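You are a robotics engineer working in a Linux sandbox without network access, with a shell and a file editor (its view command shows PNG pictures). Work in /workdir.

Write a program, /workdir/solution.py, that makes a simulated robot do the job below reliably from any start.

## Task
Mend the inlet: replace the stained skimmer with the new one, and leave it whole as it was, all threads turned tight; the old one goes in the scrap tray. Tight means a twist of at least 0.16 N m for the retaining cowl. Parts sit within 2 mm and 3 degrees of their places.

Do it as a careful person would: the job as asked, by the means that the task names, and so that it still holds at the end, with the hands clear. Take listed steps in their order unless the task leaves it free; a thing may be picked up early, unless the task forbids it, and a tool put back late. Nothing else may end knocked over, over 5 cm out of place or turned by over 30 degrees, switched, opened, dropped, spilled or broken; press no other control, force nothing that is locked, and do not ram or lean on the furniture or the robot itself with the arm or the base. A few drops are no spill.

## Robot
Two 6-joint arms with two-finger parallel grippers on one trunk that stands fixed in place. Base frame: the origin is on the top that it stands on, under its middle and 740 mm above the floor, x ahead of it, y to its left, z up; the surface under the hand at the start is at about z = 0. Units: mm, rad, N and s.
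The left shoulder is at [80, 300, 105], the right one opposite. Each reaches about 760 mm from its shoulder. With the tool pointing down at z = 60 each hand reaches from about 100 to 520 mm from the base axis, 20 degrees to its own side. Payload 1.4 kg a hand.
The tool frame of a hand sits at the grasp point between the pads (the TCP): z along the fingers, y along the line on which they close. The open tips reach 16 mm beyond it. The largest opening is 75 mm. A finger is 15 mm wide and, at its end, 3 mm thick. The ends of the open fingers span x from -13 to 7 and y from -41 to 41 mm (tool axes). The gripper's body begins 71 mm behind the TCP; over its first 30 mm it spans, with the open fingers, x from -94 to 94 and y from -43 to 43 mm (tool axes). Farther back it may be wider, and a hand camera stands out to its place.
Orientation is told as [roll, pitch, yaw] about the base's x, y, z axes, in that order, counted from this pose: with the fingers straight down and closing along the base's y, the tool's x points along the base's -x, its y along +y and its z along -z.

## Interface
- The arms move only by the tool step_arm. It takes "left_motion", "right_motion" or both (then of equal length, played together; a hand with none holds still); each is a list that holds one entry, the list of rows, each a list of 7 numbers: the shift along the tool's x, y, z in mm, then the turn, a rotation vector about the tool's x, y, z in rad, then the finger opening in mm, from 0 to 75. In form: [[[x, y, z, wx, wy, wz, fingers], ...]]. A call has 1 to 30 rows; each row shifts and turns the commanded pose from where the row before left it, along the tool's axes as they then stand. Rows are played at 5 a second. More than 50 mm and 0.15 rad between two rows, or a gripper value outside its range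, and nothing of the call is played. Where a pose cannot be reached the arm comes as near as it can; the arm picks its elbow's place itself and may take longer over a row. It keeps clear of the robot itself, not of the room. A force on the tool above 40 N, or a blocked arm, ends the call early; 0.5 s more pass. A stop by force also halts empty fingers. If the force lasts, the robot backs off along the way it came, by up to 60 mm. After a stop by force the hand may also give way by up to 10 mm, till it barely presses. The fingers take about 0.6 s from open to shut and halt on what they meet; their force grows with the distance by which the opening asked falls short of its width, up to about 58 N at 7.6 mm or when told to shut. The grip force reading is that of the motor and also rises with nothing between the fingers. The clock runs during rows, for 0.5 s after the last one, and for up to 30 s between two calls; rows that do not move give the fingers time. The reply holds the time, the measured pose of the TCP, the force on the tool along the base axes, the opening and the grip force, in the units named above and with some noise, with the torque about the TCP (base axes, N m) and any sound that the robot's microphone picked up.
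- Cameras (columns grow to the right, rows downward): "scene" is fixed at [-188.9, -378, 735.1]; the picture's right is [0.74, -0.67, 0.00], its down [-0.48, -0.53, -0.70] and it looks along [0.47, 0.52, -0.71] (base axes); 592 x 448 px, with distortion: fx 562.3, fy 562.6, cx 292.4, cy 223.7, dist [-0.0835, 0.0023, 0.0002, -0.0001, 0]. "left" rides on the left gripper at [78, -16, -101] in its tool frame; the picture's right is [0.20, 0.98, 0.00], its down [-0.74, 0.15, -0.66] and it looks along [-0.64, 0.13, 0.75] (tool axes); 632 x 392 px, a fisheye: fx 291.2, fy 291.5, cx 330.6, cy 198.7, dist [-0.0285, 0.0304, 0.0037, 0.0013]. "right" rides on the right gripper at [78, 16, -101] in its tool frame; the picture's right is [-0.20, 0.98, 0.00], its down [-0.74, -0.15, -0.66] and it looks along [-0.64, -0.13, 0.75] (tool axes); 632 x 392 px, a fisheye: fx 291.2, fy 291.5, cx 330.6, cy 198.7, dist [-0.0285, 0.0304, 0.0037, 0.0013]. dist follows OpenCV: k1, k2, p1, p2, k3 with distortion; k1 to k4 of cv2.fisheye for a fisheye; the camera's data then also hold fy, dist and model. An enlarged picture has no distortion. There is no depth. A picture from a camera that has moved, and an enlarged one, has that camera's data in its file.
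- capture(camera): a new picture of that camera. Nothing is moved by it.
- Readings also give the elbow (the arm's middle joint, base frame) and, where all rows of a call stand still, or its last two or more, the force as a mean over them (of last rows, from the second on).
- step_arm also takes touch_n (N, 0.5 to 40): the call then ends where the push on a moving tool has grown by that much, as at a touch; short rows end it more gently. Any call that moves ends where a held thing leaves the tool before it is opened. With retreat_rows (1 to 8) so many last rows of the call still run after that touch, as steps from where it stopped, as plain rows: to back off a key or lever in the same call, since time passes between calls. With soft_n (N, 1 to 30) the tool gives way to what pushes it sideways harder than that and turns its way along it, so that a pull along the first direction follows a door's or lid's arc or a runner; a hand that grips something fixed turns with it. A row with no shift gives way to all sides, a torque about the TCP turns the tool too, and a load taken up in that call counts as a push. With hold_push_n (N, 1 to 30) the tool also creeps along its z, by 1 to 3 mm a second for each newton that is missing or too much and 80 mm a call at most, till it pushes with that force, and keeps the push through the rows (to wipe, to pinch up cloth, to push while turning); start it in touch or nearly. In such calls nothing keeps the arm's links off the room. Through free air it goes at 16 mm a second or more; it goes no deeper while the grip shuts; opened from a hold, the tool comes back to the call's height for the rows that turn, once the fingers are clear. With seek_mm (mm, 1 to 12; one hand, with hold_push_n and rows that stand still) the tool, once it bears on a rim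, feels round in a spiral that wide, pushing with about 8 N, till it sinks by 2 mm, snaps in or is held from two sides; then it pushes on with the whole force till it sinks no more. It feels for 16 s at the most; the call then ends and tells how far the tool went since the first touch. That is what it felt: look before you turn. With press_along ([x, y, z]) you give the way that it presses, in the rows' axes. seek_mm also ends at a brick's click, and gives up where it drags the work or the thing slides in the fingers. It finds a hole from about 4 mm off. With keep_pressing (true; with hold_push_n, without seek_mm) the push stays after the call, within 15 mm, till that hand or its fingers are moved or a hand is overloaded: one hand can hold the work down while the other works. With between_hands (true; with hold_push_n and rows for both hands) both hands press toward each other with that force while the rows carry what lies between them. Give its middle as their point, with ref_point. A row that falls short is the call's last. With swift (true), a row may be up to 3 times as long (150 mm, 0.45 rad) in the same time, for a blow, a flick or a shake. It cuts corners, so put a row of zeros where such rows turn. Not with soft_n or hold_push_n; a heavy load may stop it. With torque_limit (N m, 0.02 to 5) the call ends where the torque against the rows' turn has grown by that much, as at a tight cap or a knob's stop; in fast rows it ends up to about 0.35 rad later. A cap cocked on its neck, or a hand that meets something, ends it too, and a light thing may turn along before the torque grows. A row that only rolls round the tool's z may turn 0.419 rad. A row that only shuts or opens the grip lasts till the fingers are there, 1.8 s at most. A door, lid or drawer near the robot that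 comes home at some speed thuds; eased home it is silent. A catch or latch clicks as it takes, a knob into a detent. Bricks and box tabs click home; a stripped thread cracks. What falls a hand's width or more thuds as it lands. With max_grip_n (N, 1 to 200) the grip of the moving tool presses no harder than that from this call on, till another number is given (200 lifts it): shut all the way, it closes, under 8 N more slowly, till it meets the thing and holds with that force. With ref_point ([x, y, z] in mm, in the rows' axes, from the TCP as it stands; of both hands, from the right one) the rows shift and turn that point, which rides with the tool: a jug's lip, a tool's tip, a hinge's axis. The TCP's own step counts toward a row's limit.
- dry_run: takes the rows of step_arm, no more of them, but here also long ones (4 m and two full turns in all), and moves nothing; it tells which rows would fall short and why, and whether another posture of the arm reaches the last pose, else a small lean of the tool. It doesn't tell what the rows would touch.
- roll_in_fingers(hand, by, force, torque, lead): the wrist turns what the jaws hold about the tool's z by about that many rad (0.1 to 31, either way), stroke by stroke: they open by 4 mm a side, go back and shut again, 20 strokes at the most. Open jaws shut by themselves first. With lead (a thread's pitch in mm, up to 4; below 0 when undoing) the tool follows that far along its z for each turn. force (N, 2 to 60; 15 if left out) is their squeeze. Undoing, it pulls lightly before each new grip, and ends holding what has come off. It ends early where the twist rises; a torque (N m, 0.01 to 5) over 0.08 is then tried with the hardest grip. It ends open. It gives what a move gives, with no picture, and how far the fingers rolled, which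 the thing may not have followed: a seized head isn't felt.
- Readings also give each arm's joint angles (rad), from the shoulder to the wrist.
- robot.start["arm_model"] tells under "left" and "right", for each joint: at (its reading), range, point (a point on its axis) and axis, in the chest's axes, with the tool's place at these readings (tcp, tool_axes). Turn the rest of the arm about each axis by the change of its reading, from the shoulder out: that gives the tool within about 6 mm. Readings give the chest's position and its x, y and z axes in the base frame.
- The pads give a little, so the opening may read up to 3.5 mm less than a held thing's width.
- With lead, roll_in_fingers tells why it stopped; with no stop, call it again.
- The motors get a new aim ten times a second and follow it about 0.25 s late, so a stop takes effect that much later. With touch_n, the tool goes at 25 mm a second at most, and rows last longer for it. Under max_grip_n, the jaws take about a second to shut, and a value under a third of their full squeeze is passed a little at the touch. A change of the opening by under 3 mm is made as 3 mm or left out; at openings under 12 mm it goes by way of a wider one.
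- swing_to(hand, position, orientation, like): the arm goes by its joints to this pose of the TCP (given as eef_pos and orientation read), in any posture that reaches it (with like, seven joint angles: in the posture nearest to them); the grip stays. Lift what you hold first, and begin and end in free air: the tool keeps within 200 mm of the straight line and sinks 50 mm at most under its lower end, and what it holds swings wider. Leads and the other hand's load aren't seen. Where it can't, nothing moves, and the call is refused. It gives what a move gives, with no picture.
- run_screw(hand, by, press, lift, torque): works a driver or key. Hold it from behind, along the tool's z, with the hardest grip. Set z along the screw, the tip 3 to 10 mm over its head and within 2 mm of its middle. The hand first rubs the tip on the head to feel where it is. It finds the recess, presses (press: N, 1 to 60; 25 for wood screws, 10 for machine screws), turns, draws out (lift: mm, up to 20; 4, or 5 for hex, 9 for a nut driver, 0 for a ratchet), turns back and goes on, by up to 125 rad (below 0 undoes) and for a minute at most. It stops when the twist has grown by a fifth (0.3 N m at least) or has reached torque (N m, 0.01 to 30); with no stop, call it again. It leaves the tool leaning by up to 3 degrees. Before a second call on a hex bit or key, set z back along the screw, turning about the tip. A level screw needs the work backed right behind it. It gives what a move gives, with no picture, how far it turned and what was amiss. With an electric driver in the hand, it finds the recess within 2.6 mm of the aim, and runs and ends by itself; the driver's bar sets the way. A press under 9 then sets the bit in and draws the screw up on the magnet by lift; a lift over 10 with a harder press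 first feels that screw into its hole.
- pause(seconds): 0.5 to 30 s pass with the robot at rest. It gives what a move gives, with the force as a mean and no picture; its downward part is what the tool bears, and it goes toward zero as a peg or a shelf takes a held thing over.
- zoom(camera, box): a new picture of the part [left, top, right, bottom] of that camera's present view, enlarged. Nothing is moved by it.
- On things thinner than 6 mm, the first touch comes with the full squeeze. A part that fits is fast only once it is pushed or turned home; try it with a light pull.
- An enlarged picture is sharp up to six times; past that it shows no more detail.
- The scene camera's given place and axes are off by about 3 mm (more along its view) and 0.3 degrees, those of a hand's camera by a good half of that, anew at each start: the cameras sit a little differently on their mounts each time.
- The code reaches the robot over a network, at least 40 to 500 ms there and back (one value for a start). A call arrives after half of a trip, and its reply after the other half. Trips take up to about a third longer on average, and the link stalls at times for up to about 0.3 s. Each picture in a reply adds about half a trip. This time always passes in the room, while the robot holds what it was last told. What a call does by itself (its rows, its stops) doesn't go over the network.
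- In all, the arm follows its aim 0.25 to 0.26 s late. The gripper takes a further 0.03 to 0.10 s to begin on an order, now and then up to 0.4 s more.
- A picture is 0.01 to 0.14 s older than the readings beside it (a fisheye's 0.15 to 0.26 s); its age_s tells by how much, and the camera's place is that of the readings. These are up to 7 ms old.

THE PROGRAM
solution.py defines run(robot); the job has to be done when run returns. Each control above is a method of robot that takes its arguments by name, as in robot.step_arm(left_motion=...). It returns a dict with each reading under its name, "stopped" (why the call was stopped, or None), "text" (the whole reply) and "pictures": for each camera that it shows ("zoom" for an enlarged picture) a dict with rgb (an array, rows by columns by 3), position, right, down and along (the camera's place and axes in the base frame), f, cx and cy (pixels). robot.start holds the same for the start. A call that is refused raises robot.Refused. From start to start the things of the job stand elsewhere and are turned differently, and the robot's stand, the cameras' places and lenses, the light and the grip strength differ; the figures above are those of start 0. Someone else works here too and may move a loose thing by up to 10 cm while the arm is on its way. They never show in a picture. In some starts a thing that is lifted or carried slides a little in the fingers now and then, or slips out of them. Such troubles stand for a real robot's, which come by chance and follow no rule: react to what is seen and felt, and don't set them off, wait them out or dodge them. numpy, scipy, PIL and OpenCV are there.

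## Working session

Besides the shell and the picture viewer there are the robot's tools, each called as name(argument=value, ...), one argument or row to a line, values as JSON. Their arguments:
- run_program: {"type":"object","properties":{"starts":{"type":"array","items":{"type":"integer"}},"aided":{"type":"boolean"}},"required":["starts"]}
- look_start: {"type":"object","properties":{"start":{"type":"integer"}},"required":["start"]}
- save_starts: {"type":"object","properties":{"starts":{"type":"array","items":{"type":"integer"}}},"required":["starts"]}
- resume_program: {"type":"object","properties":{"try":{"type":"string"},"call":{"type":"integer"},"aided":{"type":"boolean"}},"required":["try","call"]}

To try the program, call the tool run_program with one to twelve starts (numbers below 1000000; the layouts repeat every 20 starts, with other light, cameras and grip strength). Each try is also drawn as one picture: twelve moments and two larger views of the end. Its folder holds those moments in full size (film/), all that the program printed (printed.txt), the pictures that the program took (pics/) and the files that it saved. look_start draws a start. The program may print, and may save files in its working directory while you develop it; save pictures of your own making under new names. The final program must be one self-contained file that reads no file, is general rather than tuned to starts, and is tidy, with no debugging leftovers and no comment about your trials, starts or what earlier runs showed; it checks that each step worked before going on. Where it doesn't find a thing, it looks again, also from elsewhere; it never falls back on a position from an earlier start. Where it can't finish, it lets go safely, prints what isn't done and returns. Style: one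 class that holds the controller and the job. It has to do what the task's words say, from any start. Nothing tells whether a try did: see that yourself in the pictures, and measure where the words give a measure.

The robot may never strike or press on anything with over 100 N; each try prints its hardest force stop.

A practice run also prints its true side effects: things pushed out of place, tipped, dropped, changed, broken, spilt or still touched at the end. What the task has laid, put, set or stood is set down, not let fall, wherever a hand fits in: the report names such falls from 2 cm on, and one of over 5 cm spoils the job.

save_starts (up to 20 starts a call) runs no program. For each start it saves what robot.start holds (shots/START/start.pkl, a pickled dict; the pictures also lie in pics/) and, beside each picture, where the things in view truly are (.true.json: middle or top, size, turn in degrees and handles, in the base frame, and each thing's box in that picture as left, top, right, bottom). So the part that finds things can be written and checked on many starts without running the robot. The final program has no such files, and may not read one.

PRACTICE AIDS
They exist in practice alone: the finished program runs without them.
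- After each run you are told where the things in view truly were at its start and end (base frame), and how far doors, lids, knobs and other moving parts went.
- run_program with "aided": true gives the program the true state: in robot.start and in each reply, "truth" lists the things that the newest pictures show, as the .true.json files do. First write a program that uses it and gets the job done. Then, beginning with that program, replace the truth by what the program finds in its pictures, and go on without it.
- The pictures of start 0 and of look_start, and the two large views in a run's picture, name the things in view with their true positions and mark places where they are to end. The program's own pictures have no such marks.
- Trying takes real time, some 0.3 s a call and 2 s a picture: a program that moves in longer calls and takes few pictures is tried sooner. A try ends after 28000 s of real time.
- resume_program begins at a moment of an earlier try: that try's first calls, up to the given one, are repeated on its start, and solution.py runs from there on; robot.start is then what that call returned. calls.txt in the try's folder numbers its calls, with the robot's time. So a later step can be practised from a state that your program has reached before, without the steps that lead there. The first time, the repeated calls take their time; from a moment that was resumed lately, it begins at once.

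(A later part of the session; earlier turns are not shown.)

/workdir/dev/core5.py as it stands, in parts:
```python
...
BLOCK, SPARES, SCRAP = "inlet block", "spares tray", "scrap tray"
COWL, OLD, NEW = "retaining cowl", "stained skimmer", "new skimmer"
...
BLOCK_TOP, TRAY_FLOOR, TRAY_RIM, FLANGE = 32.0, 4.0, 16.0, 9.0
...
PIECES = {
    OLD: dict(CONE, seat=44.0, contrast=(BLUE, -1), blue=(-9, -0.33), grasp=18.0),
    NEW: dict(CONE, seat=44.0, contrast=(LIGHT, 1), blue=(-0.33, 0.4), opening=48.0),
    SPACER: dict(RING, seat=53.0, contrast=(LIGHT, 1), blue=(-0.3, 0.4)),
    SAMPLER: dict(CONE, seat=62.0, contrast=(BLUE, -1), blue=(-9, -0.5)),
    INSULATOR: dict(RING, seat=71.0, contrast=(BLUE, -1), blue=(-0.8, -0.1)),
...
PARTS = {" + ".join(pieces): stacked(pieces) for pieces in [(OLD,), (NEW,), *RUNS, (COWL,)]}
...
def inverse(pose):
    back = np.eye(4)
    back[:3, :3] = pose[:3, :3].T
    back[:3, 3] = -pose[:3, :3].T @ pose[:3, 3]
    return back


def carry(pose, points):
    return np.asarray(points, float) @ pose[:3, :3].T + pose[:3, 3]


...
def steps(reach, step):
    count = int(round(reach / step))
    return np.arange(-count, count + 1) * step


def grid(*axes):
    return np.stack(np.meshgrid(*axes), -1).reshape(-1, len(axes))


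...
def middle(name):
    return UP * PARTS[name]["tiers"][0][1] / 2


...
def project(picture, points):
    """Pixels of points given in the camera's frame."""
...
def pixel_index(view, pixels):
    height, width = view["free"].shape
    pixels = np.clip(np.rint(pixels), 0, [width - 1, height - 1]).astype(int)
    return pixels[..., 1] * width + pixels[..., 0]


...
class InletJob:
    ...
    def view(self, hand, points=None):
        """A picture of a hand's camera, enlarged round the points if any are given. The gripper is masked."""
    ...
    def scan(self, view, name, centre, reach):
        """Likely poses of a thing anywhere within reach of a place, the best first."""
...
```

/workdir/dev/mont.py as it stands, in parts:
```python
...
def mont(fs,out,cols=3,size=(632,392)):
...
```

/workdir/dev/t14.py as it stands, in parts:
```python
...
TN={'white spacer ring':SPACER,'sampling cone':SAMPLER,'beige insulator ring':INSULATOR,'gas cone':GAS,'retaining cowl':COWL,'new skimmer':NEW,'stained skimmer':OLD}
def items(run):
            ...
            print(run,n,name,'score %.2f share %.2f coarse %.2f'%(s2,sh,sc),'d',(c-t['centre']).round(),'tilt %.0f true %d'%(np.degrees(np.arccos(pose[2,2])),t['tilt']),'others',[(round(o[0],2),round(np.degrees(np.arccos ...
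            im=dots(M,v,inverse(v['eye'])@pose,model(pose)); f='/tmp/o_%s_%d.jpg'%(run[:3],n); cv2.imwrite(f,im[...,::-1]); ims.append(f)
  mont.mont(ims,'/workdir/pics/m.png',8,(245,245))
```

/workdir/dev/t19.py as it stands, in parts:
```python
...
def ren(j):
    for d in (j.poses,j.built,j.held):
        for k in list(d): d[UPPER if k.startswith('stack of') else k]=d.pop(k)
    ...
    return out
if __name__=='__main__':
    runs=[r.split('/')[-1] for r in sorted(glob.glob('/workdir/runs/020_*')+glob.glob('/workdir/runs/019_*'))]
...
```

View /workdir/pics/m.png

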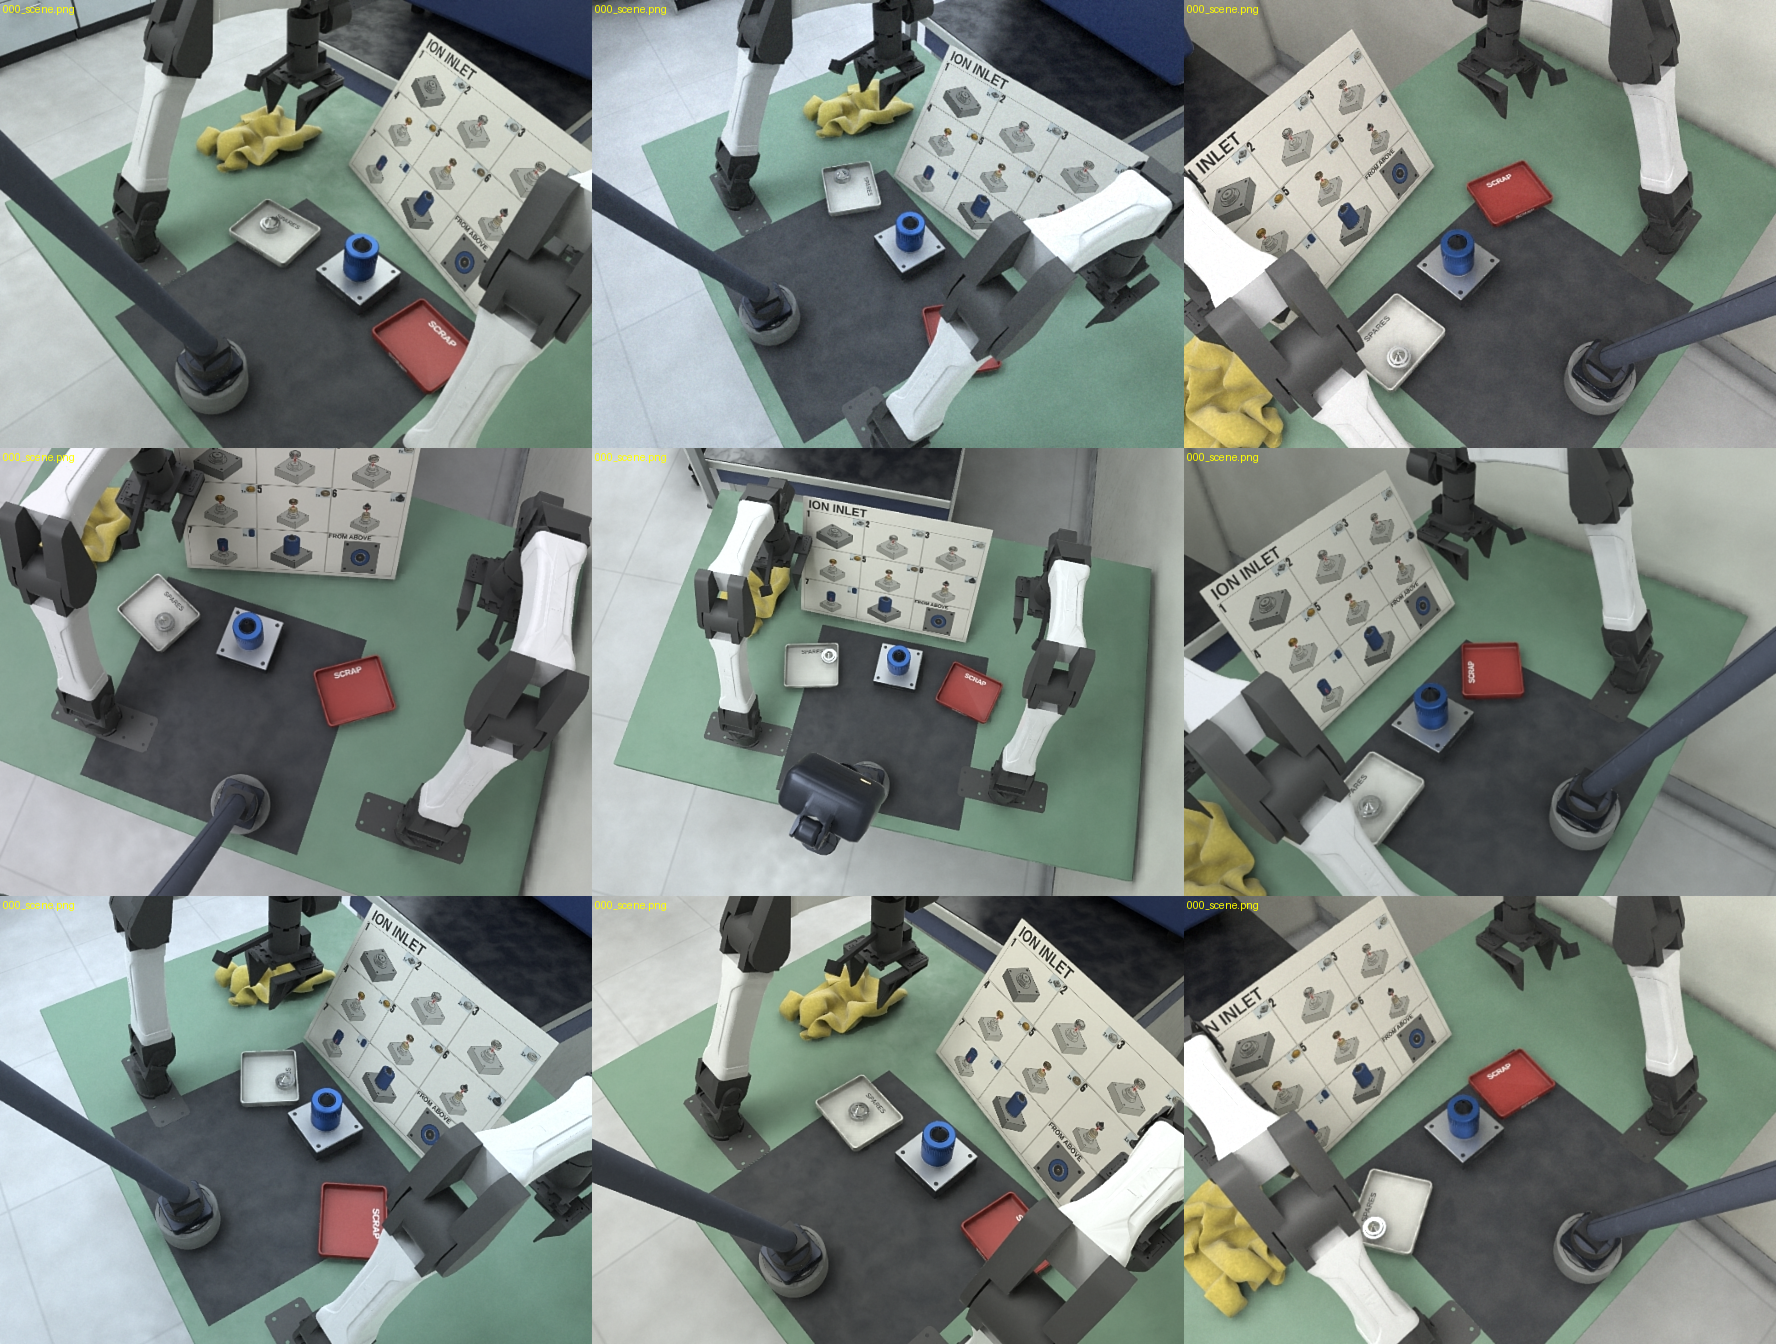

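```bash
cd /workdir/dev; cat > t22.py <<'EOF'
from t14 import items,TN,M,dots,mont,sys,np,pickle,time,cv2
from core5 import *
from t19 import ren
def blobs(j,view,piece,centre,reach=200.):
    layer,sign=PIECES[piece]["contrast"]
    span=steps(reach,4.); places=grid(span,span,[0])+[*centre[:2],0]
    places[:,2]=middle(piece)[2]+4+BLOCK_TOP*(np.abs(carry(inverse(j.poses[BLOCK]),places)[:,:2]).max(1)<50)
    index=pixel_index(view,project(view,carry(inverse(view["eye"]),places))).reshape(len(span),-1)
    seen=(view["free"].ravel()[index]*(places[:,0]<j.poses[BLOCK][0,3]+75).reshape(index.shape)).astype(np.float32); plan=view["layers"][layer].ravel()[index]
    size=PARTS[piece]["tiers"][0][0]/8
    near,wide=(cv2.GaussianBlur(plan*seen,(0,0),s)/(cv2.GaussianBlur(seen,(0,0),s)+1e-6) for s in (size,2.5*size))
    score=(sign*(near-wide)*seen).ravel(); out=[]
    for _ in range(6):
        p=places[score.argmax()]; out.append((score.max(),p)); score[np.linalg.norm(places[:,:2]-p[:2],axis=1)<35]=-9
    return out
if __name__=='__main__':
  ims=[]
  for run in sys.argv[1:]:
    L=list(items(run)); fin=L[-1][-1]
    for n,kind,cam,j,v,z,truth in L:
        if kind=='capture':
            ren(j); im=v['rgb'].copy()
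            for tn,name in TN.items():
                if tn in fin and name not in (NEW,OLD,COWL):
                    t=fin[tn]; c=np.array(t['centre'])+[-2,4,0]; px=project(v,carry(inverse(v['eye']),c))
                    vis=v['free'].ravel()[pixel_index(v,px)]
                    b=blobs(j,v,name,np.array([200,30,0])); r=[i for i,(s,p) in enumerate(b) if np.linalg.norm(p[:2]-c[:2])<18]
                    sc=j.scan(v,name,np.array([200,30,0]),170.); r2=[i for i,p in enumerate(sc) if np.linalg.norm(p[:2,3]-c[:2])<18]
                    print(run[:3],n,name,'tilt',t['tilt'],'vis',vis,'blob rank',r,[(round(float(b[i][0]),2),(b[i][1]-c).round()) for i in r],'top %.2f'%b[0][0],'scan rank',r2,len(sc))
                    cv2.putText(im,name[:3],tuple(int(x) for x in px+[15,0]),0,.5,(255,255,0),1)
            f='/tmp/o_%s_%d.jpg'%(run[:3],n); cv2.imwrite(f,im[...,::-1]); ims.append(f)
  mont.mont(ims,'/workdir/pics/m.png',3,(632,392))
EOF
OMP_NUM_THREADS=1 python3 t22.py 021_start40 022_start40
```

```text
021 213 spacer ring tilt 146 vis 1 blob rank [] [] top 0.45 scan rank [0] 4
021 213 sampling cone tilt 146 vis 1 blob rank [0] [(0.35, array([1., 8., 0.]))] top 0.35 scan rank [0] 4
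021 213 insulator ring tilt 0 vis 0 blob rank [] [] top 0.35 scan rank [] 4
021 213 gas cone tilt 128 vis 0 blob rank [] [] top 0.90 scan rank [] 4
021 219 spacer ring tilt 146 vis 1 blob rank [] [] top 0.40 scan rank [2] 4
021 219 sampling cone tilt 146 vis 1 blob rank [0] [(0.69, array([1., 0., 0.]))] top 0.69 scan rank [3] 4
021 219 insulator ring tilt 0 vis 1 blob rank [2] [(0.24, array([12.,  7.,  4.]))] top 0.69 scan rank [0] 4
021 219 gas cone tilt 128 vis 1 blob rank [1] [(0.67, array([-3.,  1., -0.]))] top 0.68 scan rank [1] 4
021 225 spacer ring tilt 146 vis 1 blob rank [4] [(0.37, array([ -1.,   8., -10.]))] top 0.45 scan rank [2] 4
021 225 sampling cone tilt 146 vis 1 blob rank [0] [(0.37, array([1., 0., 0.]))] top 0.37 scan rank [2] 4
021 225 insulator ring tilt 0 vis 1 blob rank [2] [(0.18, array([ 8., -9.,  4.]))] top 0.37 scan rank [0] 4
021 225 gas cone tilt 128 vis 1 blob rank [1] [(0.52, array([ 9., -7., -0.]))] top 0.87 scan rank [] 4
021 231 spacer ring tilt 146 vis 1 blob rank [] [] top 0.33 scan rank [0] 4
021 231 sampling cone tilt 146 vis 1 blob rank [0] [(0.61, array([-7.,  4.,  0.]))] top 0.61 scan rank [0] 4
021 231 insulator ring tilt 0 vis 1 blob rank [1] [(0.3, array([  0., -17.,   4.]))] top 0.61 scan rank [1] 4
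021 231 gas cone tilt 128 vis 1 blob rank [0] [(0.77, array([-7.,  1., -0.]))] top 0.77 scan rank [] 4
022 214 spacer ring tilt 0 vis 1 blob rank [] [] top 0.40 scan rank [] 4
022 214 sampling cone tilt 146 vis 0 blob rank [0] [(0.37, array([9., 6., 0.]))] top 0.37 scan rank [] 4
022 214 insulator ring tilt 180 vis 0 blob rank [] [] top 0.37 scan rank [] 4
022 214 gas cone tilt 128 vis 0 blob rank [] [] top 0.40 scan rank [] 4
022 220 spacer ring tilt 0 vis 1 blob rank [] [] top 0.42 scan rank [] 4
022 220 sampling cone tilt 146 vis 1 blob rank [0] [(0.81, array([-3.,  2.,  0.]))] top 0.81 scan rank [1] 4
022 220 insulator ring tilt 180 vis 1 blob rank [2] [(0.25, array([5., 7., 4.]))] top 0.81 scan rank [0] 4
022 220 gas cone tilt 128 vis 1 blob rank [1] [(0.46, array([ 6., -1., -0.]))] top 0.60 scan rank [] 4
022 226 spacer ring tilt 0 vis 1 blob rank [] [] top 0.49 scan rank [3] 4
022 226 sampling cone tilt 146 vis 1 blob rank [0] [(0.87, array([-3.,  6.,  0.]))] top 0.87 scan rank [1] 4
022 226 insulator ring tilt 180 vis 1 blob rank [4] [(0.15, array([-7.,  7.,  4.]))] top 0.87 scan rank [0] 4
022 226 gas cone tilt 128 vis 0 blob rank [] [] top 0.89 scan rank [] 4
022 232 spacer ring tilt 0 vis 1 blob rank [0] [(0.51, array([ 4., 16.,  4.]))] top 0.51 scan rank [] 4
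022 232 sampling cone tilt 146 vis 1 blob rank [0] [(0.72, array([-3.,  2.,  0.]))] top 0.72 scan rank [2] 4
022 232 insulator ring tilt 180 vis 0 blob rank [] [] top 0.72 scan rank [] 4
022 232 gas cone tilt 128 vis 0 blob rank [] [] top 0.67 scan rank [] 4
022 254 spacer ring tilt 0 vis 1 blob rank [] [] top 0.41 scan rank [0] 4
022 254 sampling cone tilt 146 vis 1 blob rank [0] [(0.9, array([ 1., -2.,  0.]))] top 0.90 scan rank [1] 4
022 254 insulator ring tilt 180 vis 0 blob rank [] [] top 0.90 scan rank [] 4
022 254 gas cone tilt 128 vis 0 blob rank [] [] top 0.59 scan rank [] 4
022 257 spacer ring tilt 0 vis 1 blob rank [] [] top 0.41 scan rank [1] 4
022 257 sampling cone tilt 146 vis 0 blob rank [] [] top 0.26 scan rank [] 4
022 257 insulator ring tilt 180 vis 1 blob rank [1] [(0.23, array([-3., -5.,  4.]))] top 0.26 scan rank [0] 4
022 257 gas cone tilt 128 vis 1 blob rank [] [] top 0.42 scan rank [] 4
022 260 spacer ring tilt 0 vis 1 blob rank [] [] top 0.45 scan rank [0] 4
022 260 sampling cone tilt 146 vis 1 blob rank [0] [(0.86, array([-3.,  2.,  0.]))] top 0.86 scan rank [1] 4
022 260 insulator ring tilt 180 vis 1 blob rank [5] [(0.14, array([-3., 11.,  4.]))] top 0.86 scan rank [2] 4
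022 260 gas cone tilt 128 vis 0 blob rank [] [] top 0.47 scan rank [] 4
022 263 spacer ring tilt 0 vis 1 blob rank [] [] top 0.65 scan rank [1] 4
022 263 sampling cone tilt 146 vis 1 blob rank [0] [(0.73, array([-3., -2.,  0.]))] top 0.73 scan rank [0] 4
022 263 insulator ring tilt 180 vis 0 blob rank [3] [(0.24, array([ 5., -1.,  4.]))] top 0.73 scan rank [] 4
022 263 gas cone tilt 128 vis 0 blob rank [] [] top 0.47 scan rank [] 4
```

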